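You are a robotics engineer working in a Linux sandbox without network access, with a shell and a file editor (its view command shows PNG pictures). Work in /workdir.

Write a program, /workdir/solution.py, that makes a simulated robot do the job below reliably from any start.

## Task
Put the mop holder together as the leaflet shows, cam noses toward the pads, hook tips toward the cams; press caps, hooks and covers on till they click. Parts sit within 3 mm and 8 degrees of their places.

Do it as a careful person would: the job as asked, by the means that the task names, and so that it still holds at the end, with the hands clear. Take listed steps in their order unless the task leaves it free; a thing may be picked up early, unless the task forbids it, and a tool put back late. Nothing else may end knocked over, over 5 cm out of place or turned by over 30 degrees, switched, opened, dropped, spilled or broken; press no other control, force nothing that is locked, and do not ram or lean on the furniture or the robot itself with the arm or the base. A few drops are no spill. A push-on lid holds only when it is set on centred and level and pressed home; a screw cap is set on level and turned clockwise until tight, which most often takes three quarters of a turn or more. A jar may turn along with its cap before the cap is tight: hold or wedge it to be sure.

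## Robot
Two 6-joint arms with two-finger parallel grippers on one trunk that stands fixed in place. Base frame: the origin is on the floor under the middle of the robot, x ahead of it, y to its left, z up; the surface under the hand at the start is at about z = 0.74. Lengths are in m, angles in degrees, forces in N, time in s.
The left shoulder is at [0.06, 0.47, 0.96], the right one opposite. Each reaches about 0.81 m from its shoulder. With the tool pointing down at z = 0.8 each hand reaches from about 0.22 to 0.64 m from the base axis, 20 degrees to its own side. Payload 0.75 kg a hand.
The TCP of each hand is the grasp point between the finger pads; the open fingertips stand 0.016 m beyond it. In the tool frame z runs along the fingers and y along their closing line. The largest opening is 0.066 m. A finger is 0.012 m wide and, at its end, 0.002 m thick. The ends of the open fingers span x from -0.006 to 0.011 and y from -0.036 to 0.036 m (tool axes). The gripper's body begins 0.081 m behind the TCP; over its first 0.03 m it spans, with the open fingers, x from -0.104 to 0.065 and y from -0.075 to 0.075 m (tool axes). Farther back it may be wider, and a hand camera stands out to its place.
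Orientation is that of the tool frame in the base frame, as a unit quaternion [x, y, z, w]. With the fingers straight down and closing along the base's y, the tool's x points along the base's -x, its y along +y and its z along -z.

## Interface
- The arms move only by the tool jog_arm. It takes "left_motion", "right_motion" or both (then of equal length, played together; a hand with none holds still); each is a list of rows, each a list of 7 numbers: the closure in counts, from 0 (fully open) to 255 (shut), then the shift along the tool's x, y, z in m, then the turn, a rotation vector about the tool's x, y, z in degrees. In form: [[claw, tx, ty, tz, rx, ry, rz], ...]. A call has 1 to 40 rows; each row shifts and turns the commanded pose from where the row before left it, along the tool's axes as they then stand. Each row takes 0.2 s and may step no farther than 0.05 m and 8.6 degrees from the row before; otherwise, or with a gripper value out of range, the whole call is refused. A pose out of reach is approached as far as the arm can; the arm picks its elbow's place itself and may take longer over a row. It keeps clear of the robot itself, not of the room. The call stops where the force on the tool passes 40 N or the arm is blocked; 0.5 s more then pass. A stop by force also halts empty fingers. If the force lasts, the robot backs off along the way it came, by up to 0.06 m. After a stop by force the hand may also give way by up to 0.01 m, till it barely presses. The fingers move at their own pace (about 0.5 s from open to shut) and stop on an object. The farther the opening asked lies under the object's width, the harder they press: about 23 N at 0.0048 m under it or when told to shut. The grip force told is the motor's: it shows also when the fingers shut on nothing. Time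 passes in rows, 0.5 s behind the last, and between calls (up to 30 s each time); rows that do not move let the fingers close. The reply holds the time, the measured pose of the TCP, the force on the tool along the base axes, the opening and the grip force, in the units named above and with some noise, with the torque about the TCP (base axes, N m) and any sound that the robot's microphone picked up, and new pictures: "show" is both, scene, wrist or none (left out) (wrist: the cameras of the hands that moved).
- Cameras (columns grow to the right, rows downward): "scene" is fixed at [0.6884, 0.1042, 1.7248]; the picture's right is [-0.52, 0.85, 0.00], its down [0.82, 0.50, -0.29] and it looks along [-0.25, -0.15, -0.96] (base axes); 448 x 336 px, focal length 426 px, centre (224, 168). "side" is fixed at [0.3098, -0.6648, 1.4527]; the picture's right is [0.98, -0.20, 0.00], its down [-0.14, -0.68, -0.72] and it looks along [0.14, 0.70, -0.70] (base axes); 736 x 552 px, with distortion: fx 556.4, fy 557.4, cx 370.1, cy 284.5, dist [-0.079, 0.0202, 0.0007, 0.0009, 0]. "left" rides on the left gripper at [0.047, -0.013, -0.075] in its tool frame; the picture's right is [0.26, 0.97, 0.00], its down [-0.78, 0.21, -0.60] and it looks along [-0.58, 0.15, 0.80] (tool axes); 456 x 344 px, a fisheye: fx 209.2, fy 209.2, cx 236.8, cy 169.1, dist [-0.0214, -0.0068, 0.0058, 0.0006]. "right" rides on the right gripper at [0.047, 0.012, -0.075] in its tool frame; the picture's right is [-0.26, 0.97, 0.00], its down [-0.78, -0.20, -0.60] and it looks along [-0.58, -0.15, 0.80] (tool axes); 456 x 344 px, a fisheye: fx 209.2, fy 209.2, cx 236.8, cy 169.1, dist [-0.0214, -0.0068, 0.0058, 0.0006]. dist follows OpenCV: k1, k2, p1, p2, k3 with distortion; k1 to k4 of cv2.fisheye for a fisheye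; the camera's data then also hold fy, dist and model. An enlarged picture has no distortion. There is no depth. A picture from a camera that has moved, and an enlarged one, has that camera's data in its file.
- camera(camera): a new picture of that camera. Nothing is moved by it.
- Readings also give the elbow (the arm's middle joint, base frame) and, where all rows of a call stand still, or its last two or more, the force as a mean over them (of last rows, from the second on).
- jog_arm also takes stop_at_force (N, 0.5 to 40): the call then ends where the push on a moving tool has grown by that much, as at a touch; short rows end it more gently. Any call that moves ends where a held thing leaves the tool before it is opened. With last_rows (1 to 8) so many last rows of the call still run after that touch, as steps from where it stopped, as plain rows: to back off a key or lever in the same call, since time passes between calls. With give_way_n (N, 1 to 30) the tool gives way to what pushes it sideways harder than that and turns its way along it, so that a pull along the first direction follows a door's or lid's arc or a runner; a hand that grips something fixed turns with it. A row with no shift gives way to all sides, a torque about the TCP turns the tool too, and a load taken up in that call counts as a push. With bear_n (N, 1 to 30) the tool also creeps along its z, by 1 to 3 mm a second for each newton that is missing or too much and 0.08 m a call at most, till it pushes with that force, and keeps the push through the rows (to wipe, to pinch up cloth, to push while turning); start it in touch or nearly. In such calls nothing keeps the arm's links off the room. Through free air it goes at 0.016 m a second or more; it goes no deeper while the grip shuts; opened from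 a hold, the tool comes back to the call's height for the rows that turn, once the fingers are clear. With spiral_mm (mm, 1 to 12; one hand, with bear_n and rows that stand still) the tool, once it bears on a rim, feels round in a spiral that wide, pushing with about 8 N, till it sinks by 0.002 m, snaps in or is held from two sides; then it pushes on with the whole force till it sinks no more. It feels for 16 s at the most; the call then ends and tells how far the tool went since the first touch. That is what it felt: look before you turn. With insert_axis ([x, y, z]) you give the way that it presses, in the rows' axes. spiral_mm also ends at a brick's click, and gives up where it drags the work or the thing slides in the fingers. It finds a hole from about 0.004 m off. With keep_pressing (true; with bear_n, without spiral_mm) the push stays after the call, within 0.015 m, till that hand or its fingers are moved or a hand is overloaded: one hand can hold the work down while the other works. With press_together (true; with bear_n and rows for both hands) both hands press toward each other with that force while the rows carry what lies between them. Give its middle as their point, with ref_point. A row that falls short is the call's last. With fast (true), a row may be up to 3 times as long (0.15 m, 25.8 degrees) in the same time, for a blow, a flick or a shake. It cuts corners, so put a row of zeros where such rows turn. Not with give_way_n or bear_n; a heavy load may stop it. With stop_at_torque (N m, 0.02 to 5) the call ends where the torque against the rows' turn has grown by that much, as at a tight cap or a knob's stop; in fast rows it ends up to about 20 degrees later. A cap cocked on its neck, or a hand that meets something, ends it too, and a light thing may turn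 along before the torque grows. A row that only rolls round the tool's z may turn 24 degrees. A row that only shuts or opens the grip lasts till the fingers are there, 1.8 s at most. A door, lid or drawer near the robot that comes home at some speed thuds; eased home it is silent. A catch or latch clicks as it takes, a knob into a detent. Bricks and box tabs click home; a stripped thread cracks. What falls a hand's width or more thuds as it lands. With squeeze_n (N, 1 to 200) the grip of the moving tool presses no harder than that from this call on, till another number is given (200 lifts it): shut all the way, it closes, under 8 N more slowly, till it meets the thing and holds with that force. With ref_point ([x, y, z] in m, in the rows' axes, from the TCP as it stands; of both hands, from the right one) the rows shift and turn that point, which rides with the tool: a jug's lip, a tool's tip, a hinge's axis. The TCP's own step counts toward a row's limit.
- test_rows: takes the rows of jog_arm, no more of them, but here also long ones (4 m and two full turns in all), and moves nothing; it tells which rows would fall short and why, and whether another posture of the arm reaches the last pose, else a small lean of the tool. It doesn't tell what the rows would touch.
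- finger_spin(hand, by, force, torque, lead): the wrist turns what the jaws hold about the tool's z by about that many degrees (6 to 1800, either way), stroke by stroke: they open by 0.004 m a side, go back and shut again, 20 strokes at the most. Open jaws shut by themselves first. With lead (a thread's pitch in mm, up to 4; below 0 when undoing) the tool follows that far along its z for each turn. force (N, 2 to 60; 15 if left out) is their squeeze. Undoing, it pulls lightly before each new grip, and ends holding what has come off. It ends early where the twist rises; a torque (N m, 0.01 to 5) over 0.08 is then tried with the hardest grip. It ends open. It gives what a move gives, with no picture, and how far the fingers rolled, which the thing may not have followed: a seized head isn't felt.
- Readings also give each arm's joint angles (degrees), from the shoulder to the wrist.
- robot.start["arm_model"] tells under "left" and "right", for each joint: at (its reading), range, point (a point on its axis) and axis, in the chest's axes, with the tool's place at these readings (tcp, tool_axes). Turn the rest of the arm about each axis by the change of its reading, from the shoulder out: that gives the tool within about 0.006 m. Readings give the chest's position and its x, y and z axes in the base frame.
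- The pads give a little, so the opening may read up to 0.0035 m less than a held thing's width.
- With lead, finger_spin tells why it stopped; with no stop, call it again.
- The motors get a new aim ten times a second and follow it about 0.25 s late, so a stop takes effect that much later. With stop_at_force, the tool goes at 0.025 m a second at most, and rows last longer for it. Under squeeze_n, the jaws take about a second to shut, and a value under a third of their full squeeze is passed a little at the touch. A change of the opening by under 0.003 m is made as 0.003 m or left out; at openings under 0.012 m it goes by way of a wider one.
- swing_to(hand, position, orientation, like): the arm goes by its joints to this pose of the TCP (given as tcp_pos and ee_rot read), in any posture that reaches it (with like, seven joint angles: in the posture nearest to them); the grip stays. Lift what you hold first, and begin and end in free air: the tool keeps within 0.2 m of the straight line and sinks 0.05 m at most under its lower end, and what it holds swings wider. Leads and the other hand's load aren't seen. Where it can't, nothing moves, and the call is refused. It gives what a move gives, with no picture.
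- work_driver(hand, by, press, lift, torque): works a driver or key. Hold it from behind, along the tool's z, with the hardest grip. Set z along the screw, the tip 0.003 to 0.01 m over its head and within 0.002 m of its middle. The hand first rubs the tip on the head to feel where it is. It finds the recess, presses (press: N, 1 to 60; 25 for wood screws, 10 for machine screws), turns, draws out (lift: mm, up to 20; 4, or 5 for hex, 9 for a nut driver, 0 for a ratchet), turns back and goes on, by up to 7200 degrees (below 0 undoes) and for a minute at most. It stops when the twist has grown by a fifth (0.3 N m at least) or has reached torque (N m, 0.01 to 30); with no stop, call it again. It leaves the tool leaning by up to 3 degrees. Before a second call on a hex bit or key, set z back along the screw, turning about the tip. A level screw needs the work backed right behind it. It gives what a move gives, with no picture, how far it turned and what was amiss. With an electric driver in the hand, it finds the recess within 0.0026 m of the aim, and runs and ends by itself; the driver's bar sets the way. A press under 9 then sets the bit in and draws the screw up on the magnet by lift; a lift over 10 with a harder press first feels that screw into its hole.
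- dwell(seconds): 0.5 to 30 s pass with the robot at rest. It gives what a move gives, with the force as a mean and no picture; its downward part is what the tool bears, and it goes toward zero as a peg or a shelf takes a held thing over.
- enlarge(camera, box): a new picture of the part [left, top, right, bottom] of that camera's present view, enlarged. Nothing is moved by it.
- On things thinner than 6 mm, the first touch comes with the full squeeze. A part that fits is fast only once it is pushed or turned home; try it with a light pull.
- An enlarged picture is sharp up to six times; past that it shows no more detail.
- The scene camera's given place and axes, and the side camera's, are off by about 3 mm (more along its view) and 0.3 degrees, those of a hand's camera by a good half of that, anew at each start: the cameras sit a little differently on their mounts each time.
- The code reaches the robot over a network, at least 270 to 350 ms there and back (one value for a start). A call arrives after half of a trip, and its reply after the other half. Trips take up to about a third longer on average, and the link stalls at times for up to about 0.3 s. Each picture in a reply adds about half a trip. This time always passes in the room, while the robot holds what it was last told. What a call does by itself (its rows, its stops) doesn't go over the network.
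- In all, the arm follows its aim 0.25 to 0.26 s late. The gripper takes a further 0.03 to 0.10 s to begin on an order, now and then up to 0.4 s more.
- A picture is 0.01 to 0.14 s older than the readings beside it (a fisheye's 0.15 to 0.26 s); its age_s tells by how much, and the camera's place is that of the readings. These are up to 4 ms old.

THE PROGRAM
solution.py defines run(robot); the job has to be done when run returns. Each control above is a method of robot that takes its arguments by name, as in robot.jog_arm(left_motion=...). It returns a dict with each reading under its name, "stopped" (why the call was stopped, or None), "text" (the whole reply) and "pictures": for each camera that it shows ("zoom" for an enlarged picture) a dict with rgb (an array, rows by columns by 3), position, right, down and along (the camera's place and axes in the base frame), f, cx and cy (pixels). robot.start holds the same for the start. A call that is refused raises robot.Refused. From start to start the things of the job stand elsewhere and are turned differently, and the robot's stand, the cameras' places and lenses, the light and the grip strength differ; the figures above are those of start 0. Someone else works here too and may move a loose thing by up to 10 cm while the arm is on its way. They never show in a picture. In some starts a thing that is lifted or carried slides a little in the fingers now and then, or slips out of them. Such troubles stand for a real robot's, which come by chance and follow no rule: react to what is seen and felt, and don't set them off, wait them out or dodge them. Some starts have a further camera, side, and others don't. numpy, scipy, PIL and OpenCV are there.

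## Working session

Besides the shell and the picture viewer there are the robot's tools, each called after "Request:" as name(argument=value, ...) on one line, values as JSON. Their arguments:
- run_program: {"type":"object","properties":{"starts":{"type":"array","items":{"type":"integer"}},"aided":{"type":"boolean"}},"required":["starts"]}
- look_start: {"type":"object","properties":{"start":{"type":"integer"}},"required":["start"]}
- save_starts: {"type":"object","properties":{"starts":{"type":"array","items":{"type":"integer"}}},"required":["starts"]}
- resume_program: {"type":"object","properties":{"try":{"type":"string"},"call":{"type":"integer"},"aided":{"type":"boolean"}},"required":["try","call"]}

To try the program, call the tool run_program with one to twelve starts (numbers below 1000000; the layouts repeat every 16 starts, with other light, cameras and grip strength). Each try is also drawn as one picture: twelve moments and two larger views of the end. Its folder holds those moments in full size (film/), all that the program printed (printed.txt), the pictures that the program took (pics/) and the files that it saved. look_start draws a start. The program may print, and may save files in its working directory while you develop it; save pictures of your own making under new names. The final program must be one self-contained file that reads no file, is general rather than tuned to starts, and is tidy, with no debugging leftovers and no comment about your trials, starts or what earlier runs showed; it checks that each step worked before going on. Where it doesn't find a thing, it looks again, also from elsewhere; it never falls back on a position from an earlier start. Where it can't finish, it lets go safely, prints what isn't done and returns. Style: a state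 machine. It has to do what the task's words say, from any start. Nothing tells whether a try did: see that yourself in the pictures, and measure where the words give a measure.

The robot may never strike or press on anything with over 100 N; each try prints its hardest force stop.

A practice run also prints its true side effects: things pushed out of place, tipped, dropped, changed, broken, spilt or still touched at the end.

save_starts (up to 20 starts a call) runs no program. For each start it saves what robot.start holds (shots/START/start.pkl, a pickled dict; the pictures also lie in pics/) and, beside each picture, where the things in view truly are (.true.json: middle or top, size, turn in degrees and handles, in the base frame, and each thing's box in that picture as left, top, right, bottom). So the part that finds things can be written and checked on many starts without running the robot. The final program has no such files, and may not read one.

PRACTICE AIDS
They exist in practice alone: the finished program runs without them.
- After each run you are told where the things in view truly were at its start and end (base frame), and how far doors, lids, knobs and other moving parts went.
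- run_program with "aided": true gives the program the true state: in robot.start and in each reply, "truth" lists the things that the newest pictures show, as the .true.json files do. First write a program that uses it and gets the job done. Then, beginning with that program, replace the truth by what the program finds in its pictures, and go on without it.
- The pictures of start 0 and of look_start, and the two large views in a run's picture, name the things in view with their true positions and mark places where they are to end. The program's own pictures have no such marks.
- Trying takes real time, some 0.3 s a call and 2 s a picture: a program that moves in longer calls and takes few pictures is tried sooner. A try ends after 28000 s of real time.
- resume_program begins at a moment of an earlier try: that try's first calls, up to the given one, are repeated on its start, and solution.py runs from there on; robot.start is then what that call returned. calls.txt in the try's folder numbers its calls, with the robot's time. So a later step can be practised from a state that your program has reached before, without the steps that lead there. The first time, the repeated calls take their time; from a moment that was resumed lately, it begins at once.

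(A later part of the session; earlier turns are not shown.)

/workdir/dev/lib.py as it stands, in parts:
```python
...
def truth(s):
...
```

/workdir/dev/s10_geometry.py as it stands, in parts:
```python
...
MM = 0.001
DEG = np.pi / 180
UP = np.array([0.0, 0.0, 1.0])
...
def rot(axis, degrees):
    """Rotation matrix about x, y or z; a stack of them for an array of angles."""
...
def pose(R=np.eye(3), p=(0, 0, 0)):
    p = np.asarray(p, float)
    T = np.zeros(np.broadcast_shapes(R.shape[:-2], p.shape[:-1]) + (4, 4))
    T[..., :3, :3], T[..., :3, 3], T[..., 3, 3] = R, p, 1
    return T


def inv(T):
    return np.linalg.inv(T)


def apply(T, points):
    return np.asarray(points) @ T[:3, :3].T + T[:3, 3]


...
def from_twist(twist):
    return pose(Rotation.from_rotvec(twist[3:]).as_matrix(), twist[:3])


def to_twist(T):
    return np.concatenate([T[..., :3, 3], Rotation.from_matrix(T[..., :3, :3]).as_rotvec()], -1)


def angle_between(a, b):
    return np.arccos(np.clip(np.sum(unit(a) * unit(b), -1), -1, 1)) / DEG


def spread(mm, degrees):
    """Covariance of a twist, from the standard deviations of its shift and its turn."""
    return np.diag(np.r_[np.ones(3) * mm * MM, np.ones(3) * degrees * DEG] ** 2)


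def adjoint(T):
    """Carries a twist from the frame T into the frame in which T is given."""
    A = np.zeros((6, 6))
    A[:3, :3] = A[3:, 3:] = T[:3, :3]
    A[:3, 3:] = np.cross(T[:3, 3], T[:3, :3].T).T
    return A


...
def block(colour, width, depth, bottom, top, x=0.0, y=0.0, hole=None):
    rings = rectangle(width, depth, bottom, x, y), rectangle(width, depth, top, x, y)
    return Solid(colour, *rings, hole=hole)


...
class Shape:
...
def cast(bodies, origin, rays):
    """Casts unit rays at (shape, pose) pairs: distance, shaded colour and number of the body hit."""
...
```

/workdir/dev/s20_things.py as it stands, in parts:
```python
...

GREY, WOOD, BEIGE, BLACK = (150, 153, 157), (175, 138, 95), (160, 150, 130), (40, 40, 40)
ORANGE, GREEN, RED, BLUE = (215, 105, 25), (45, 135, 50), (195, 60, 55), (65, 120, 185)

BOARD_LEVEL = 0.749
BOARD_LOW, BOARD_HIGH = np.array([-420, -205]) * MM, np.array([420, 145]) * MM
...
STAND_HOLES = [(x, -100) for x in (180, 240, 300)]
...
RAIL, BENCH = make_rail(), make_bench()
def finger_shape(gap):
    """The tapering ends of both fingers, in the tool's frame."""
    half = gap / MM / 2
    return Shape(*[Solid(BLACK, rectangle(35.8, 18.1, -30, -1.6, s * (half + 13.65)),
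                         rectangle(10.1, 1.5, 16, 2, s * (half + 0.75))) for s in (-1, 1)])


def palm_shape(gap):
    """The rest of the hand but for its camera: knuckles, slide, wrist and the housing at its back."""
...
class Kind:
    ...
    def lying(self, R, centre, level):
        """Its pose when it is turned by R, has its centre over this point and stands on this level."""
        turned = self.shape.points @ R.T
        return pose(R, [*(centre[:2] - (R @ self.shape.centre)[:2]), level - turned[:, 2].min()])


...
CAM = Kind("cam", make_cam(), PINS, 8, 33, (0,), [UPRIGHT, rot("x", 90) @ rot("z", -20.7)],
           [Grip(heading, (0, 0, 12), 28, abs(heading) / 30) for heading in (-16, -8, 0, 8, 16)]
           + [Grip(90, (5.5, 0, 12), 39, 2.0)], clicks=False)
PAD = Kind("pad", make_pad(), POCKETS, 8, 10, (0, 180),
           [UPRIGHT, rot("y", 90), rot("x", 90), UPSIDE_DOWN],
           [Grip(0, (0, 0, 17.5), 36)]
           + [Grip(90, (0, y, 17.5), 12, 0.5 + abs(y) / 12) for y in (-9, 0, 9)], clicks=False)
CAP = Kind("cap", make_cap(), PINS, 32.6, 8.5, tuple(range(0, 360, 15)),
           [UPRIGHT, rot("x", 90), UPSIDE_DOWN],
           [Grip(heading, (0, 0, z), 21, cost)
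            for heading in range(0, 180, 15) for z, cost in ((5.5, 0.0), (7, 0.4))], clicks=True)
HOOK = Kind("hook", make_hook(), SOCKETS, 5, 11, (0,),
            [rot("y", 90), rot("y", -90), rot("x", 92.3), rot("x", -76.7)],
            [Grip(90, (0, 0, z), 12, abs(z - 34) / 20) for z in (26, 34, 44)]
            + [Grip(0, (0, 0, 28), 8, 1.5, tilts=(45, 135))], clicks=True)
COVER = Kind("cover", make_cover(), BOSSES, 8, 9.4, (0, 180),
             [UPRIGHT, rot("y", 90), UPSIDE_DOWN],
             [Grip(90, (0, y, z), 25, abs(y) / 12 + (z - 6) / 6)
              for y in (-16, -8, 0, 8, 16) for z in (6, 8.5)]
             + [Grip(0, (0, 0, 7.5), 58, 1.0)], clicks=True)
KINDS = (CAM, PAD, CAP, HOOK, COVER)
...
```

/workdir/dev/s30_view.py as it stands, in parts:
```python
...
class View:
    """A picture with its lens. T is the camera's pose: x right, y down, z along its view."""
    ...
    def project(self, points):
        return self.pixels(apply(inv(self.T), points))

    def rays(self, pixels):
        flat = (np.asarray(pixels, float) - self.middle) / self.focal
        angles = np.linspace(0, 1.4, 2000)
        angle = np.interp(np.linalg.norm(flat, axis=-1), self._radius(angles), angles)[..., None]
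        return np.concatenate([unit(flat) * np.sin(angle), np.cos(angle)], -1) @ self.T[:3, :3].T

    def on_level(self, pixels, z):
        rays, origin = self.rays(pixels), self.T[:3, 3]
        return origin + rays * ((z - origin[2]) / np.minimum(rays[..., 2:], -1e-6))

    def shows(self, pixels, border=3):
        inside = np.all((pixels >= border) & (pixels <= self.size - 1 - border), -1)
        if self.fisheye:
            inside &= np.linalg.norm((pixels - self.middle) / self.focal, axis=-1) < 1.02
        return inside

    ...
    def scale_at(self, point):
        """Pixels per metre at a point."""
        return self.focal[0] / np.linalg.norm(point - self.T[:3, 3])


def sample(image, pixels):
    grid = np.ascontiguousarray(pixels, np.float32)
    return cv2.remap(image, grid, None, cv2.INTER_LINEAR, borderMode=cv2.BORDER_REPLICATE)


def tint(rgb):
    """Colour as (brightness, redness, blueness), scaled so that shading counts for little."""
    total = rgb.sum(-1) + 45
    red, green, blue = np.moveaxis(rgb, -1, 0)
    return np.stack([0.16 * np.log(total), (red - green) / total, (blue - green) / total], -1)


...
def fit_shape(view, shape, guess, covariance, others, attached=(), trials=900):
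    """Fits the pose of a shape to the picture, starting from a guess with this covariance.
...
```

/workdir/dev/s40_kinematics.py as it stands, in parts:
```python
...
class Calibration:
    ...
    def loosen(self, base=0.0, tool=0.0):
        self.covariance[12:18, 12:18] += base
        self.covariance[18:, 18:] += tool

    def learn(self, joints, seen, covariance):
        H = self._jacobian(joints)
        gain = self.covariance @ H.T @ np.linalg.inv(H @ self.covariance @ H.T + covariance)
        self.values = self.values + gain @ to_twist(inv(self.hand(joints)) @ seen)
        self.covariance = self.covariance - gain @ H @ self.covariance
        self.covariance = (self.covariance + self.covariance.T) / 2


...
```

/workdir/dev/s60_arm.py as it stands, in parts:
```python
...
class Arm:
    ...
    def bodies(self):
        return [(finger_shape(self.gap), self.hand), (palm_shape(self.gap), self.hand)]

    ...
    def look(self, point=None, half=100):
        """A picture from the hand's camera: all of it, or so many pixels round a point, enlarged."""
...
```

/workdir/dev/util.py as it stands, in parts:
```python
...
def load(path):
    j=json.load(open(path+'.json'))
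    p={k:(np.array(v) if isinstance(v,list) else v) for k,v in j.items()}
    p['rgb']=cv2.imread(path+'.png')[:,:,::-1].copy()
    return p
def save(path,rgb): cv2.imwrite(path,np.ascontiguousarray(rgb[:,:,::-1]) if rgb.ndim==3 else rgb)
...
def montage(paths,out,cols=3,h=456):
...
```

```bash
cd /workdir/dev; ls ../runs/006_start24 ../runs/006_start24/pics; tail -3 ../runs/006_start24/printed.txt | cut -c1-200
cat >> lib.py <<'E'
def readlog(run):
    d=glob.glob(f'/workdir/runs/{run}*')[0]
    L=pickle.load(open(d+'/log.pkl','rb'))
    return L
def pic(p):
    p=dict(p);p['rgb']=cv2.imdecode(p['rgb'],1);return p
def pics(L): return [(e['call'],c,pic(p)) for e in L if 'r' in e for c,p in e['r']['pictures'].items()]
E
python3 -c "
from lib import *
P=pics(readlog('006_start24'));print([(a,b,p['rgb'].shape,p['f']) for a,b,p in P])
montage([P[i][2]['rgb'] for i in (9,11,12,14,16,15)],'/tmp/m.png',3,380)"
```

```text
../runs/006_start24:
calls.txt
film
film.png
log.pkl
pics
printed.txt
solution.py

../runs/006_start24/pics:
000_left.json
000_left.png
000_right.json
000_right.png
000_scene.json
000_scene.png
000_side.json
000_side.png
007_scene.json
007_scene.png
008_zoom.json
008_zoom.png
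009_side.json
009_side.png
010_zoom.json
010_zoom.png
014_left.json
014_left.png
015_zoom.json
015_zoom.png
019_left.json
019_left.png
020_zoom.json
020_zoom.png
022_zoom.json
022_zoom.png
028_right.json
028_right.png
030_zoom.json
030_zoom.png
033_right.json
033_right.png
034_zoom.json
034_zoom.png
037_zoom.json
037_zoom.png
[-1. -1.  0.  2.  0.  1.]
right [39.  9. 81.  6. 85. 27.]
[-2.  0. -1. -3. -3.  3.]
[(0, 'scene', (336, 448, 3), 400.3), (0, 'right', (344, 456, 3), 209.2), (0, 'left', (344, 456, 3), 209.2), (0, 'side', (552, 736, 3), 677.5), (5, 'scene', (336, 448, 3), 400.3), (6, 'zoom', (336, 448, 3), 1102.4), (7, 'side', (552, 736, 3), 677.5), (8, 'zoom', (550, 736, 3), 2165.1), (11, 'left', (344, 456, 3), 209.2), (12, 'zoom', (456, 456, 3), 348.2), (15, 'left', (344, 456, 3), 209.2), (16, 'zoom', (456, 456, 3), 344.3), (18, 'zoom', (456, 456, 3), 497.9), (23, 'right', (344, 456, 3), 209.2), (24, 'zoom', (456, 456, 3), 347.2), (27, 'right', (344, 456, 3), 209.2), (28, 'zoom', (456, 456, 3), 344.3), (30, 'zoom', (456, 456, 3), 498.5)]
```

View /tmp/m.png

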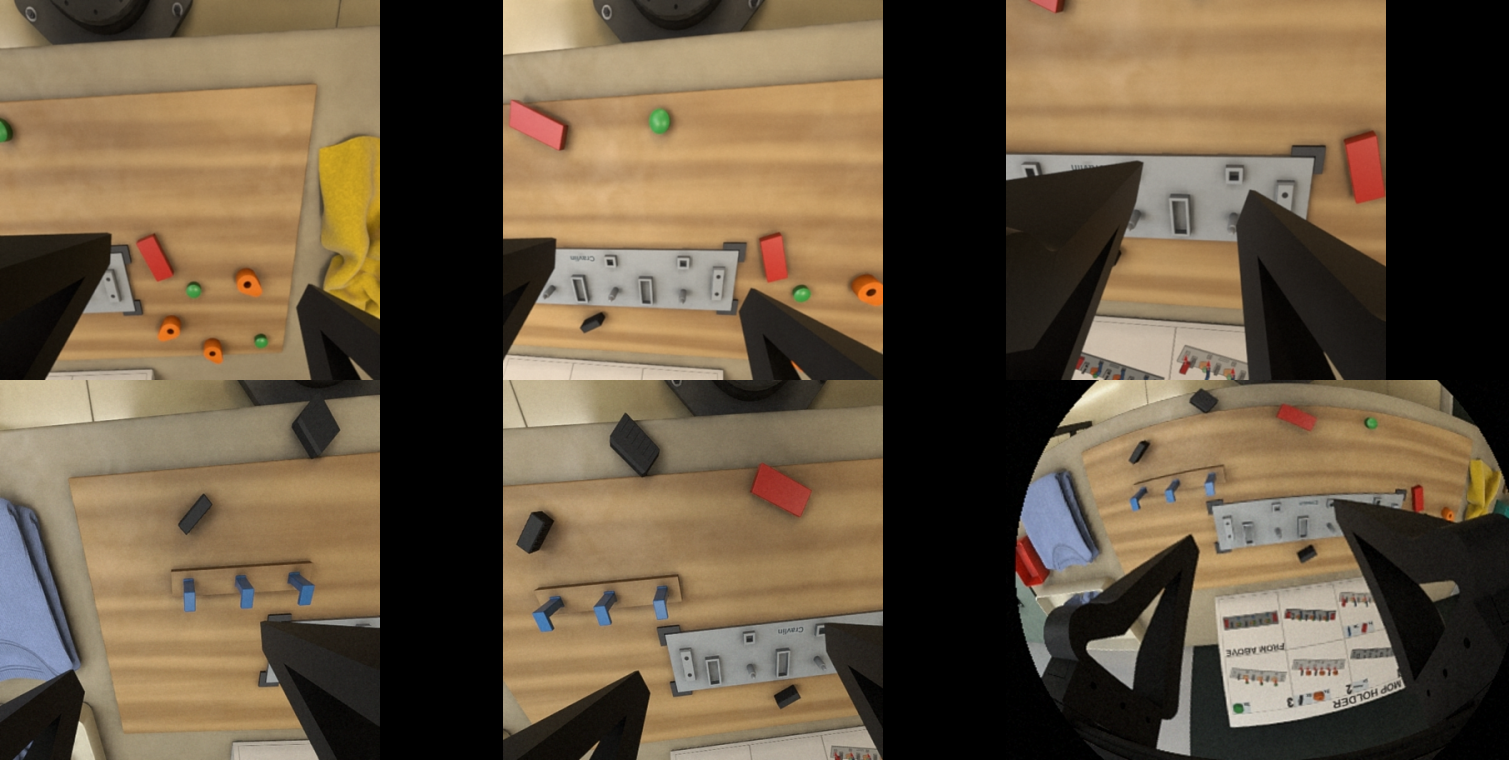

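```bash
cd /workdir/dev; cat > s70_seeing.py <<'E'


# ---------------------------------------------------------------------------
# Finding the rail and the parts in pictures
# ---------------------------------------------------------------------------

def spot_rail(view):
    """A rough pose of the rail: the grey bar with wood all round it."""
    cell = 4 * MM
    x, y = np.meshgrid(np.arange(0.05, 1.0, cell), np.arange(-0.7, 0.7, cell))
    ground = np.dstack([x, y, np.full_like(x, BOARD_LEVEL + 8 * MM)])
    pixels = view.project(ground)
    rgb = sample(view.smooth, pixels)
    warmth = tint(rgb) @ (0, 1, -1)
    lit = view.shows(pixels) & (rgb.mean(-1) > 0.4 * np.percentile(rgb.mean(-1), 85))
    greyness = (np.clip((0.1 - warmth) / 0.06, -1, 1) * lit).astype(np.float32)
    offsets = np.dstack(np.meshgrid(*[np.arange(-60, 61) * cell] * 2))
    found = []
    for yaw in range(-180, 0, 3):
        outside = (np.abs(offsets @ rot("z", yaw)[:2, :2]) - RAIL.points[:, :2].max(0)).max(-1)
        bar, ring = outside < -2 * MM, (outside > 6 * MM) & (outside < 36 * MM)
        score = cv2.filter2D(greyness, -1, bar / bar.sum() - ring / ring.sum(), borderType=cv2.BORDER_CONSTANT)
        found.append((score.max(), pose(rot("z", yaw), ground.reshape(-1, 3)[score.argmax()] - 8 * MM * UP)))
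    score, T = max(found, key=lambda pair: pair[0])
    return T if score > 0.7 else None


def measure_rail(view, rough, covariance):
    """The rail's level pose, either way round, or None where its edges aren't there."""
    guesses = rough, rough @ pose(rot("z", 180))
    fits = [fit_shape(view, RAIL, T, covariance, [], [(BENCH, T)], trials=4000) for T in guesses]
    fit = max(fits, key=lambda fit: fit.count)
    if fit.support < 0.6 or fit.count < 100:
        return None
    return pose(rot("z", np.arctan2(fit.T[1, 0], fit.T[0, 0]) / DEG), fit.T[:3, 3])


def fix_hand(arm, view, rail, resting, held=()):
    """Corrects the arm's calibration, and the view's pose, by where the view shows the rail."""
    A = adjoint(inv(rail) @ arm.hand)
    doubt = A @ (arm.calibration.doubt(arm.joints) + spread(0.8, 0.3)) @ A.T
    trials = 5000 if np.trace(doubt[3:, 3:]) > DEG ** 2 else 900
    fit = fit_shape(view, RAIL, rail, doubt, [*arm.bodies(), *held], [(BENCH, rail), *resting], trials)
    if fit.support < 0.6 or fit.count < 40:
        return False
    information = fit.information + 0.05 * np.linalg.inv(doubt)
    apparent = fit.T @ from_twist(np.linalg.solve(information, fit.pull))
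    covariance = np.linalg.inv(A.T @ information @ A) * (1 + fit.count / 60) + spread(0.1, 0.05)
    arm.calibration.learn(arm.joints, rail @ inv(apparent) @ arm.hand, covariance)
    view.T = arm.hand @ arm.mount
    return True


def fix_mount(arm, view):
    """Corrects where the camera sits on the hand by where the view shows the fingers."""
    hand = arm.hand
    backdrop = (Shape(block(WOOD, 4000, 4000, -10, 0)), pose(p=BOARD_LEVEL * UP))
    fit = fit_shape(view, finger_shape(arm.gap), hand, spread(1.5, 0.1), [backdrop, arm.bodies()[1]])
    if fit.support > 0.6:
        arm.mount = inv(fit.T) @ view.T
        arm.calibration.values[18:] += to_twist(inv(hand) @ fit.T)


def balance_white(arm, view, rail):
    """Sets the gains of the hand's camera so that the rail looks grey."""
    pixels = np.dstack(np.meshgrid(*[np.arange(4, size - 4, 4) for size in view.size]))
    owner = cast([(RAIL, rail), *arm.bodies()], view.T[:3, 3], view.rays(pixels.reshape(-1, 2)))[2]
    gains = GREY / np.median(sample(view.smooth, pixels).reshape(-1, 3)[owner == 0], 0)
    arm.white = arm.white * gains / gains.mean()
E
cat > t1.py <<'E'
from lib import *
class FakeRobot:
    def __init__(s,L): s.start=dict(L[0]['r']);s.start['pictures']={c:pic(p) for c,p in s.start['pictures'].items()}
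OUT={}
for S in (16,17,19,20,24,25,26,27,28):
    L=readlog(f'006_start{S}');P=pics(L);rail0,parts=truth(S%16);t=time.time()
    o='%d'%S;rail=None
    for i,(c,cam,p) in enumerate(P):
        if cam in('scene','side') and c>0:
            r=spot_rail(View(p))
            m=measure_rail(View(P[i+1][2]),r,spread(6,(0.3,0.3,1.5))) if r is not None else None
            o+=' %s %s'%(cam,None if r is None else 'nofit' if m is None else (to_twist(inv(rail0)@m)*U)[[0,1,2,5]].round(1))
            if rail is None: rail=m
    print(o,round(time.time()-t,1))
    for side in('left','right'):
        arm=Arm(FakeRobot(L),side);N=[e for e in L if e['tag'] in('lookout','fingers') and e['side']==side]
        def get(e,k):
            arm.joints=e['joints'];arm.gap=e['gap'];v=View([p for c,_,p in P if c==e['call']+k][0],arm.white);v.T=arm.hand@arm.mount;return v
        def fx(v):
            h=arm.hand;ok=fix_hand(arm,v,rail,[]);return '%s%s'%('' if ok else 'NO',(to_twist(inv(h)@arm.hand)*U).round(1))
        o=fx(get(N[1],1));m=arm.mount;fix_mount(arm,get(N[2],1));o+=' mount %s '%((arm.mount-m)[:3,3]*1000).round(1)
        v=get(N[1],2);o+=fx(v);balance_white(arm,v,rail);vs=[(get(N[1],2),arm.hand,arm.gap)]
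        arm.calibration.loosen(tool=spread(0.6,0.2));o+=fx(get(N[0],1));vs.append((get(N[0],2),arm.hand,arm.gap))
        print('  ',side[0],o,arm.white)
        OUT[S,side]=[(v.rgb.astype(np.float16),v.T,v.focal,v.middle,h,g,rail) for v,h,g in vs]
pickle.dump(OUT,open('/tmp/look.pkl','wb'))
E
python3 t1.py
```

```text
16 scene [-2.3  5.3 -1.3 -0. ] side nofit 1.4
   l [-6.3 12.   5.2 -2.3 -0.3 -1.7] mount [-1.7  1.3  2.4] [-0.5 -1.4 -0.1 -0.1  0.2 -0.1]NO[-0. -0.  0. -0.  0.  0.] [1.01 1.   0.99]
   r [-11.   -1.6   5.7   0.1  -1.5   1.4] mount [-4.4 -3.5  4.2] [ 1.4  1.   0.6  0.2 -0.2  0.1]NO[ 0. -0.  0.  0. -0. -0.] [1.02 0.99 0.99]
17 scene [ 0.  -6.8  2.3  0.2] side nofit 1.0
   l [ 3.1 -4.9 -2.1  1.5 -0.2 -2.9] mount [-2.3 -0.4  3.1] [ 1.8 -0.8  1.1 -0.1 -0.3 -0.1][ 2.2  1.4  1.7 -0.1 -0.2  0.2] [1.01 1.   0.99]
   r [ 6.2  0.4  0.4 -0.6  1.3  0.2] mount [-2.5 -0.1  1.9] [-0.7 -1.2 -0.8 -0.2  0.3 -0. ]NO[ 0.  0. -0.  0.  0. -0.] [0.99 0.99 1.02]
19 scene [-1.   3.3 -1.   0.1] side [ 1.2  0.7 -1.  -0.1] 1.4
   l [  3.  -13.4  -5.7   3.8  -0.    1.7] mount [ 2.1  1.8 -0.6] [-1.5  5.3  0.1  0.9  0.3  0.3][ 2.9 -1.8  0.2  0.1  0.2  0.3] [0.99 1.   1.01]
   r [ 5.3 11.7 -6.7 -4.2  0.3  0. ] mount [ 0.9  0.6 -1.1] [-2.2 -3.3  0.8 -0.5  0.3  0. ][ 1.1  1.6 -1.  -0.1  0.2 -0.1] [0.99 0.99 1.02]
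20 scene [-10.9   0.3   0.3   0.1] side nofit 0.9
   l [ 3.6  6.8 -3.4  0.5  0.2 -2.1] mount [ 0.5  1.4 -0.2] [ 0.3  1.6  0.6  0.3 -0.1  0.1][-1.   1.3  0.2 -0.  -0.4  0.1] [0.95 1.   1.06]
   r [-3.2  7.2 -1.1 -0.6 -1.5  1. ] mount [ 2.2 -2.  -1.7] [ 0.8  0.7  0.3  0.1 -0.1  0.2][ 2.1  1.2  0.6  0.3  0.  -0.1] [0.98 0.99 1.04]
24 scene [ 3.4  0.7 -0.4  0. ] side nofit 1.4
   l [-2.8 -3.8  1.8 -0.  -0.3  5.4] mount [-3.4  1.5  2.5] [-1.2  2.   0.7  0.3  0.2  0.1]NO[ 0.  0.  0. -0.  0. -0.] [0.95 0.99 1.06]
   r [-1.4 -4.5  0.2  1.1 -0.8  0.4] mount [-0.9 -0.4 -1.1] [ 0.8  0.3 -0.   0.  -0.   0.1]NO[ 0.  0.  0.  0.  0. -0.] [0.97 0.98 1.04]
25 scene [-6.3 -0.4 -4.3 -0.2] side [-4.8  1.3  3.6  0.1] 1.4
   l [-3.8  5.9  1.  -2.  -0.9  5. ] mount [-1.1  1.1 -0.1] [ 0.8  0.4  1.4  0.2 -0.3  0.1]NO[-0. -0. -0.  0. -0.  0.] [0.98 0.98 1.04]
   r [-0.5  3.6  2.6  0.  -0.4 -2. ] mount [ 1.1 -0.7 -1.8] [ 0.9  1.7  1.8  0.3 -0.2  0.1]NO[-0.  0.  0.  0. -0.  0.] [0.96 0.98 1.06]
26 scene [-5.1  4.9  3.5  0.1] side nofit 1.2
   l [-0.3  4.4 -4.4  0.4 -0.2 -1.8] mount [ 0.2 -1.2 -0.4] [-1.9  0.7  0.   0.2  0.3 -0.1]NO[0. 0. 0. 0. 0. 0.] [1.   0.99 1.01]
   r [-1.8  7.7 -1.8 -2.1 -0.3 -2.8] mount [-0.7 -2.8  1.1] [-1.9 -3.2 -0.6 -0.5  0.5 -0.1][ 1.   1.5 -0.9 -0.3  0.3 -0.1] [0.96 1.   1.03]
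27 scene [  2.1 -11.7  -0.1   0.1] side nofit 1.4
   l [ 2.6 -3.5  0.8  0.1 -0.6 -0.1] mount [-2.  -0.2  0.8] [ 3.2 -2.2  2.2 -0.3 -0.6 -0.1]NO[ 0.  0.  0.  0.  0. -0.] [1.02 1.   0.98]
   r [ 9.9 -4.8 -3.6  1.1  0.6 -0.6] mount [-0.2 -1.8 -2.6] [ 1.2  0.1 -0.5  0.  -0.1  0. ]NO[-0.  0.  0.  0.  0. -0.] [1.04 0.99 0.97]
28 scene [ 5.5 -1.2  0.9  0.3] side [ 3.  -1.5  0.5 -0. ] 1.4
   l [ 3.6 -0.4  0.3  1.5  1.7 -4.2] mount [-3.8  0.1  2.4] [-4.8  2.5 -2.4  0.9  0.6  0.1]NO[ 0.  0.  0. -0.  0.  0.] [0.95 0.99 1.06]
   r [  0.5 -12.4   2.8   2.3   0.8  -1.1] mount [-1.2 -2.8  2.2] [-0.5 -1.5 -0.4 -0.2  0.2 -0.1]NO[ 0.  0.  0. -0.  0. -0.] [1.01 0.99 1.01]
```

```bash
cd /workdir/dev; cat >> lib.py <<'E'
def mkview(rgb,T,focal,middle):
    v=View(dict(rgb=rgb,right=T[:3,0],down=T[:3,1],along=T[:3,2],position=T[:3,3],f=focal[0],cx=middle[0]+.5,cy=middle[1]+.5));return v
E
cat > t2.py <<'E'
from lib import *
OUT=pickle.load(open('/tmp/look.pkl','rb'))
im=np.full((520,1040,3),255,np.uint8)
allp=[]
for (S,side),vs in OUT.items():
    for rgb,T,f,m,h,g,rail in vs:
        v=mkview(rgb,T,f,m)
        px=np.dstack(np.meshgrid(*[np.arange(2,454,2)]*2));loc=apply(inv(rail),v.on_level(px,0.749))
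        c=sample(v.smooth,px);ok=(np.abs(loc[...,0])<0.46)&(loc[...,1]>-0.245)&(loc[...,1]<0.15)
        own=cast([(finger_shape(g),h),(palm_shape(g),h)],T[:3,3],v.rays(px.reshape(-1,2)))[2].reshape(ok.shape)
        ok&=cv2.dilate((own>=0).astype(np.uint8),np.ones((7,7)))==0
        c=c[ok];med=np.median(c.mean(-1));t=tint(c)
        allp.append(np.c_[t[:,1:],c.mean(-1)/med,c])
        if side=='left':print(S,round(float(med)),np.median(t,0)[1:],end='; ')
A=np.vstack(allp)
u=np.clip(((A[:,0]+0.5)*470).astype(int),0,519);w=np.clip(((0.4-A[:,1])*600).astype(int),0,519);im[w,u]=np.clip(A[:,3:],0,255)
u=np.clip(((A[:,0]-A[:,1]+0.3)*600).astype(int),0,519)+520;w=np.clip(((1.6-A[:,2])*320).astype(int),0,519);im[w,u]=np.clip(A[:,3:],0,255)
for x in np.arange(-0.4,0.6,0.1):
    cv2.putText(im,'%.1f'%x,(int((x+0.5)*470)-10,515),0,0.35,(0,0,0));cv2.putText(im,'%.1f'%x,(0,int((0.4-x)*600)+3),0,0.35,(0,0,0))
    if x>-0.25:cv2.putText(im,'%.1f'%x,(520+int((x+0.3)*600)-10,515),0,0.35,(255,0,0))
for x in np.arange(0.2,1.6,0.2):cv2.putText(im,'%.1f'%x,(522,int((1.6-x)*320)+3),0,0.35,(255,0,0))
save('/tmp/m.png',im)
E
python3 t2.py
```

```text
16 130 [ 0.07 -0.08]; 16 120 [ 0.07 -0.08]; 17 113 [ 0.06 -0.08]; 17 108 [ 0.07 -0.08]; 19 142 [ 0.06 -0.08]; 19 127 [ 0.06 -0.08]; 20 136 [ 0.07 -0.08]; 20 139 [ 0.07 -0.09]; 24 145 [ 0.07 -0.08]; 24 130 [ 0.07 -0.08]; 25 121 [ 0.07 -0.08]; 25 116 [ 0.07 -0.08]; 26 141 [ 0.06 -0.08]; 26 144 [ 0.07 -0.08]; 27 124 [ 0.06 -0.08]; 27 121 [ 0.06 -0.08]; 28 129 [ 0.07 -0.08]; 28 116 [ 0.07 -0.08]; 
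```

View /tmp/m.png

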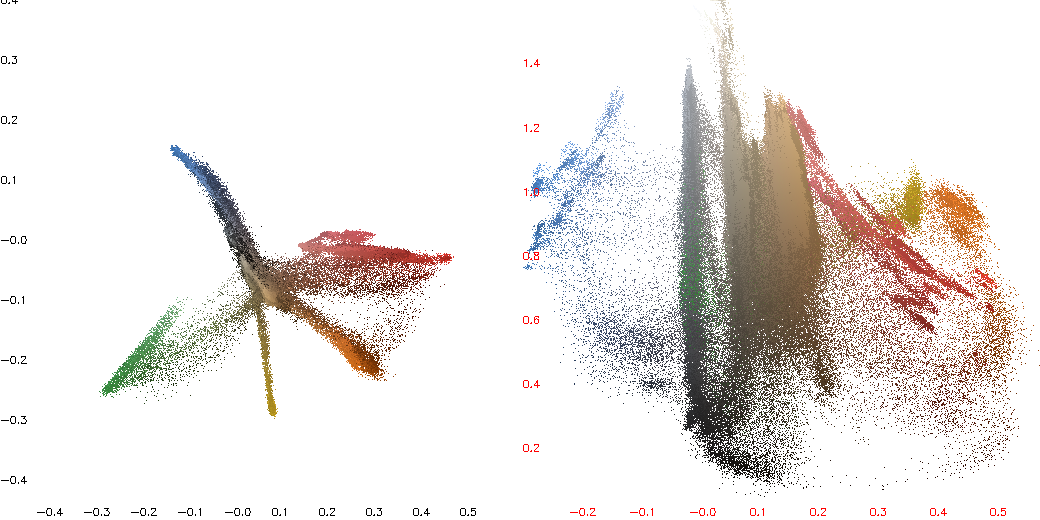

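```bash
cd /workdir/dev; sed -i 's/(195, 60, 55), (65, 120, 185)/(190, 76, 72), (70, 118, 178)/; s/(175, 138, 95)/(168, 137, 100)/; s/(45, 135, 50)/(55, 138, 62)/' s20_things.py
cat >> s70_seeing.py <<'E'


def grown(mask, pixels):
    disc = cv2.getStructuringElement(cv2.MORPH_ELLIPSE, (2 * int(pixels) + 1,) * 2)
    return cv2.dilate(mask.astype(np.uint8), disc) > 0


def colour_masks(view):
    _, red, blue = np.moveaxis(tint(view.smooth), -1, 0)
    level = view.smooth.mean(-1)
    yellowish = blue < -0.06 - 0.2 * red
    masks = {CAM: (red > 0.155) & yellowish,
             COVER: (red > 0.1) & (red + blue > 0.075) & ~yellowish,
             CAP: (red < -0.05) & (red + blue < -0.15),
             HOOK: (blue > 0.03) & (blue - red > 0.08)}
    masks[PAD] = (level < 0.52 * np.percentile(level, 75)) & (red - blue < 0.115) & ~np.any(list(masks.values()), 0)
    return masks


@dataclass(eq=False)
class Sighting:
    kind: Kind
    T: np.ndarray
    overlap: float   # of its outline with its colour
    support: float   # of its edges
    shown: float     # share of it that isn't hidden

    @property
    def merit(self):
        return self.overlap + 0.5 * self.support + 0.25 * self.shown

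    @property
    def sound(self):
        return self.overlap > 0.66 and self.support > 0.45 and self.shown > 0.35

    @property
    def centre(self):
        return apply(self.T, self.kind.shape.centre)


class Scene:
    """One picture, with what is known to be in it: the rail, the bench and the hand."""

    def __init__(self, view, rail, hand):
        self.view, self.rail = view, rail
        self.fixed = [(RAIL, rail), (BENCH, rail), *hand]
        self.masks = colour_masks(view)
        coarse = np.dstack(np.meshgrid(*[np.linspace(1, size - 2, size // 3) for size in view.size]))
        rays = view.rays(coarse.reshape(-1, 2))
        depth, colour, owner = cast(self.fixed, view.T[:3, 3], rays)

        def picture(values):
            values = values.astype(np.float32).reshape(*coarse.shape[:2], -1)
            return cv2.resize(values, tuple(view.size), interpolation=cv2.INTER_NEAREST)

        self.ground = picture(apply(inv(rail), view.T[:3, 3] + np.minimum(depth, 2)[:, None] * rays))
        self.by_hand = grown(picture(owner > 1), 7)
        self.anyway_dark = grown(picture((owner == 1) & (colour.max(1) < 60)), 4) | self.by_hand

    def evidence(self, kind):
        """For each pixel: 1 for the kind's colour, 0 where something may hide it, else -1."""
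        own = self.masks[kind] & ~self.anyway_dark if kind is PAD else self.masks[kind]
        return np.where(own, 1, np.where(np.any(list(self.masks.values()), 0), 0, -1)).astype(np.float32)

    def silhouette(self, shape, T, corner, size, scale=1.0):
        canvas = np.zeros(tuple(size[::-1]), np.float32)
        for solid in shape.solids:
            pixels = (self.view.project(apply(T, solid.points)) - corner) * scale
            cv2.fillConvexPoly(canvas, cv2.convexHull(np.rint(pixels * 8).astype(np.int32)), 1.0, shift=3)
        return canvas

    def examine(self, kind, guess, covariance, others=(), evidence=None, trials=900):
        """Fits a part from a guess and rates the outcome."""
        view = self.view
        evidence = self.evidence(kind) if evidence is None else evidence
        fit = fit_shape(view, kind.shape, guess, covariance, [*self.fixed, *others], trials=trials)
        outline = view.project(apply(fit.T, kind.shape.points))
        step = max(1.0, np.sqrt(np.prod(np.ptp(outline, axis=0))) / 30)
        rim = 5 * MM * view.scale_at(fit.T[:3, 3])
        grid = np.dstack(np.meshgrid(*map(np.arange, outline.min(0) - rim, outline.max(0) + rim, (step, step))))
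        rays, eye, part = view.rays(grid.reshape(-1, 2)), view.T[:3, 3], (kind.shape, fit.T)
        whole, visible = (cast(bodies, eye, rays)[2].reshape(grid.shape[:2]) == 0
                          for bodies in ([part], [part, *self.fixed]))
        seen = sample(evidence, grid) * view.shows(grid, 0)
        right, wrong = np.sum(seen[visible] > 0.3), np.sum(seen[visible] < -0.3)
        stray = np.sum(seen[grown(whole, rim / step) & ~whole] > 0.3)
        return Sighting(kind, fit.T, right / max(right + wrong + stray, 1), fit.support,
                        (right + wrong) / max(whole.sum(), 1))

    def lying_guesses(self, kind, blob, evidence):
        """Ways to lie on the ground that explain a blob of the kind's colour, the best first."""
        view = self.view
        middle = np.argwhere(blob).mean(0)[::-1]
        level = self.rail[2, 3] + np.clip(np.percentile(self.ground[blob, 2], 40), -9 * MM, 14 * MM)
        scale = min(1.0, 1200 / view.scale_at(view.on_level(middle, level)))
        size = np.full(2, int(2.8 * kind.shape.radius * view.scale_at(view.on_level(middle, level)) * scale))
        field_of_search = middle + (np.dstack(np.meshgrid(*[np.arange(2 * size[0])] * 2)) - size) / scale
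        patch = sample(evidence, field_of_search) * view.shows(field_of_search, 0)
        guesses = []
        for number, rest in enumerate(kind.rests):
            height = apply(kind.lying(rest, np.zeros(3), level), kind.shape.centre)[2]
            found = []
            for yaw in range(0, 360 // (len(kind.turns) if abs(rest[2, 2]) > 0.9 else 1), 15):
                R = rot("z", yaw) @ rest
                T = kind.lying(R, view.on_level(middle, height), level)
                template = self.silhouette(kind.shape, T, middle - size / scale / 2, size, scale)
                _, score, _, at = cv2.minMaxLoc(cv2.matchTemplate(patch - 0.1, template, cv2.TM_CCORR))
                found.append((score, number, kind.lying(R, view.on_level(middle + (at - size / 2) / scale, height), level)))
            found.sort(key=lambda guess: -guess[0])
            reversed_ones = [guess for guess in found if np.trace(guess[2][:3, :3].T @ found[0][2][:3, :3]) < 0]
            guesses += found[:1] + reversed_ones[:1]
        guesses.sort(key=lambda guess: -guess[0])
        return [(number, T) for score, number, T in guesses[:4] if score > max(0, 0.8 * guesses[0][0])]

    def find(self, kind, expected=(), others=(), near=None):
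        """Sightings of a kind's parts. expected holds (pose, covariance) pairs that are worth a try."""
        view, evidence, sightings = self.view, self.evidence(kind), []
        unexplained = cv2.morphologyEx((evidence > 0).astype(np.uint8), cv2.MORPH_OPEN, np.ones((3, 3)))
        for _ in range(24):
            count, labels, stats, middles = cv2.connectedComponentsWithStats(unexplained)
            spots = view.on_level(middles, self.rail[2, 3] + 8 * MM)
            areas = stats[:, cv2.CC_STAT_AREA] / np.array([view.scale_at(spot) for spot in spots]) ** 2
            wanted = on_bench(self.rail, spots) & (areas > (11 * MM) ** 2) & (np.arange(count) > 0)
            if near is not None:
                wanted &= angle_between(view.rays(middles), near - view.T[:3, 3]) < 18
            if not wanted.any():
                break
            blob = labels == np.argmax(areas * wanted)
            best = self.explain(kind, blob, evidence, expected, others)
            if best and best.sound and on_bench(self.rail, best.centre):
                sightings.append(best)
                covered = grown(self.silhouette(kind.shape, best.T, 0, view.size), 2)
                evidence[covered & (evidence > 0)] = 0
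                blob = covered if (covered & blob).any() else blob
            unexplained[blob] = 0
        return sightings

    def explain(self, kind, blob, evidence, expected, others):
        """The best account of a blob: a part where one is expected, or lying flat, or leaning."""
        tried = []
        for T, covariance in expected:
            outline = self.silhouette(kind.shape, T, 0, self.view.size)
            if outline[blob].sum() > 0.2 * max(min(outline.sum(), blob.sum()), 1):
                tried.append((self.examine(kind, T, covariance, others, evidence), 0.0))
        for number, T in self.lying_guesses(kind, blob, evidence):
            covariance = about(kind, T, spread((2, 2, 1.5), (0.6, 0.6, 7)))
            tried.append((self.examine(kind, T, covariance, others, evidence, 300), 0.04 * (number > 0)))
        if not tried:
            return None
        best, handicap = max(tried, key=lambda pair: pair[0].merit - pair[1])
        if best.overlap > 0.5:
            leaning = self.examine(kind, best.T, about(kind, best.T, spread(2.5, (14, 14, 6))), others, evidence, 3000)
            if leaning.merit > best.merit + 0.05:
                return leaning
        return best


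def about(kind, T, covariance):
    """A covariance about a part's centre along the base's axes, as one of its own twist."""
    A = adjoint(pose(T[:3, :3].T, kind.shape.centre))
    return A @ covariance @ A.T


def on_bench(rail, points):
    """Whether points are over the board or the strip of table round it."""
    local = apply(inv(rail), points)[..., :2]
    return np.all((local > BOARD_LOW - 50 * MM) & (local < BOARD_HIGH + (40 * MM, 15 * MM)), -1)
E
cat > t3.py <<'E'
from lib import *
OUT=pickle.load(open('/tmp/look.pkl','rb'))
for S in map(int,sys.argv[1:]):
    rail0,parts=truth(S%16);t=time.time();res={i:[] for i in range(len(parts))};extra=[]
    for side in('left','right'):
        for rgb,T,f,m,h,g,rail in OUT[S,side]:
            sc=Scene(mkview(rgb,T,f,m),rail,[(finger_shape(g),h),(palm_shape(g),h)])
            for kind in KINDS:
                ex=[(rail@pose(p=np.array([*h_,3])*MM),spread((2.5,2.5,1.5),1.5)) for h_ in STAND_HOLES] if kind is HOOK else []
                for s in sc.find(kind,ex):
                    W=rail0@inv(rail)@s.T;c=apply(W,kind.shape.centre)
                    d=[np.linalg.norm(c-x['centre']) if k is kind else 9 for k,_,x in parts];i=np.argmin(d);x=parts[i][2]
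                    per=360/len(kind.turns);dy=(np.arctan2(W[1,0],W[0,0])/DEG-x['yaw']+per/2)%per-per/2
                    tilt=angle_between(W[:3,2],UP)
                    txt='%.0fmm y%.0f t%.0f o%.2f s%.2f v%.1f'%(d[i]*1000,dy*(kind is not CAP),tilt,s.overlap,s.support,s.shown)
                    if d[i]<0.02: res[i].append((s.merit,txt,d[i]>0.005 or abs(tilt-x['tilt'])>4 or (abs(dy)>4 and kind is not CAP) or s.merit<1.4))
                    else: extra.append((kind.name,apply(inv(rail0),c)*1000,txt))
    print(S,'%.1fs'%(time.time()-t),extra)
    for i,r in res.items():
        r.sort(reverse=True)
        if not r or r[0][2] or parts[i][2]['tilt']>3: print('   ',parts[i][0].name,parts[i][2]['tilt'],[a[1] for a in r])
E
python3 t3.py 16 17 19 20 24 25 26 27 28
```

```text
16 3.4s [('pad', array([ 101.84, -248.28,    4.46]), '141mm y-36 t10 o0.86 s0.67 v0.9')]
    cover 0 ['4mm y-1 t10 o0.89 s0.90 v1.0']
17 3.0s []
    pad 0 ['15mm y-3 t0 o0.93 s0.90 v0.8', '7mm y22 t172 o0.76 s1.00 v0.9']
    cover 19 ['6mm y-0 t18 o0.95 s0.99 v1.0', '6mm y3 t0 o0.90 s0.67 v1.0']
19 3.0s []
20 3.4s [('pad', array([-243.6 , -249.82,    4.39]), '378mm y-6 t0 o0.81 s0.47 v1.0'), ('pad', array([  89.89, -250.01,    4.76]), '148mm y-7 t0 o0.84 s0.47 v1.0'), ('pad', array([  54.19, -250.2 ,    4.56]), '156mm y-7 t0 o0.95 s0.46 v0.8'), ('pad', array([ 204.85, -251.29,    4.68]), '155mm y13 t180 o0.88 s0.71 v0.4')]
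    cover 17 ['1mm y-0 t15 o0.98 s1.00 v0.5', '8mm y2 t0 o0.89 s0.85 v1.0']
24 3.4s [('pad', array([  96.05, -248.4 ,    4.35]), '87mm y43 t9 o0.75 s0.59 v1.0')]
    pad 112 ['1mm y0 t110 o0.91 s0.99 v1.0', '9mm y-6 t76 o0.92 s0.84 v1.0']
    cap 0 ['3mm y0 t90 o0.87 s0.93 v1.0']
25 3.3s [('pad', array([ -49.49, -250.67,    4.76]), '259mm y-68 t0 o0.88 s0.50 v0.9'), ('pad', array([ -87.94, -251.12,    4.94]), '294mm y-68 t180 o0.91 s0.58 v0.8'), ('pad', array([-128.72, -250.81,    4.71]), '333mm y-68 t0 o0.95 s0.48 v0.6'), ('pad', array([ -21.58, -251.14,    8.68]), '234mm y-68 t90 o0.86 s0.52 v0.6')]
26 3.1s []
    cap 36 ['6mm y0 t8 o0.91 s0.77 v0.9', '5mm y0 t0 o0.84 s0.70 v1.0']
27 3.6s [('pad', array([-250.51, -247.02,    4.42]), '366mm y27 t10 o0.86 s0.65 v0.8'), ('pad', array([-208.66, -248.91,    4.75]), '324mm y27 t180 o0.92 s0.63 v0.5')]
    pad 90 []
28 3.1s []
    pad 0 ['10mm y-1 t0 o0.89 s0.96 v0.9']
    pad 0 ['6mm y-0 t0 o0.89 s1.00 v0.9', '1mm y-1 t0 o0.74 s0.97 v1.0']
    hook 0 ['6mm y0 t0 o0.86 s0.91 v0.9', '0mm y-0 t1 o0.80 s0.89 v0.8']
    hook 0 ['6mm y-0 t0 o0.84 s0.96 v1.0', '1mm y-0 t1 o0.72 s0.91 v0.8']
    hook 0 ['6mm y0 t0 o0.91 s0.95 v1.0', '1mm y-0 t0 o0.74 s0.98 v0.8']
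```

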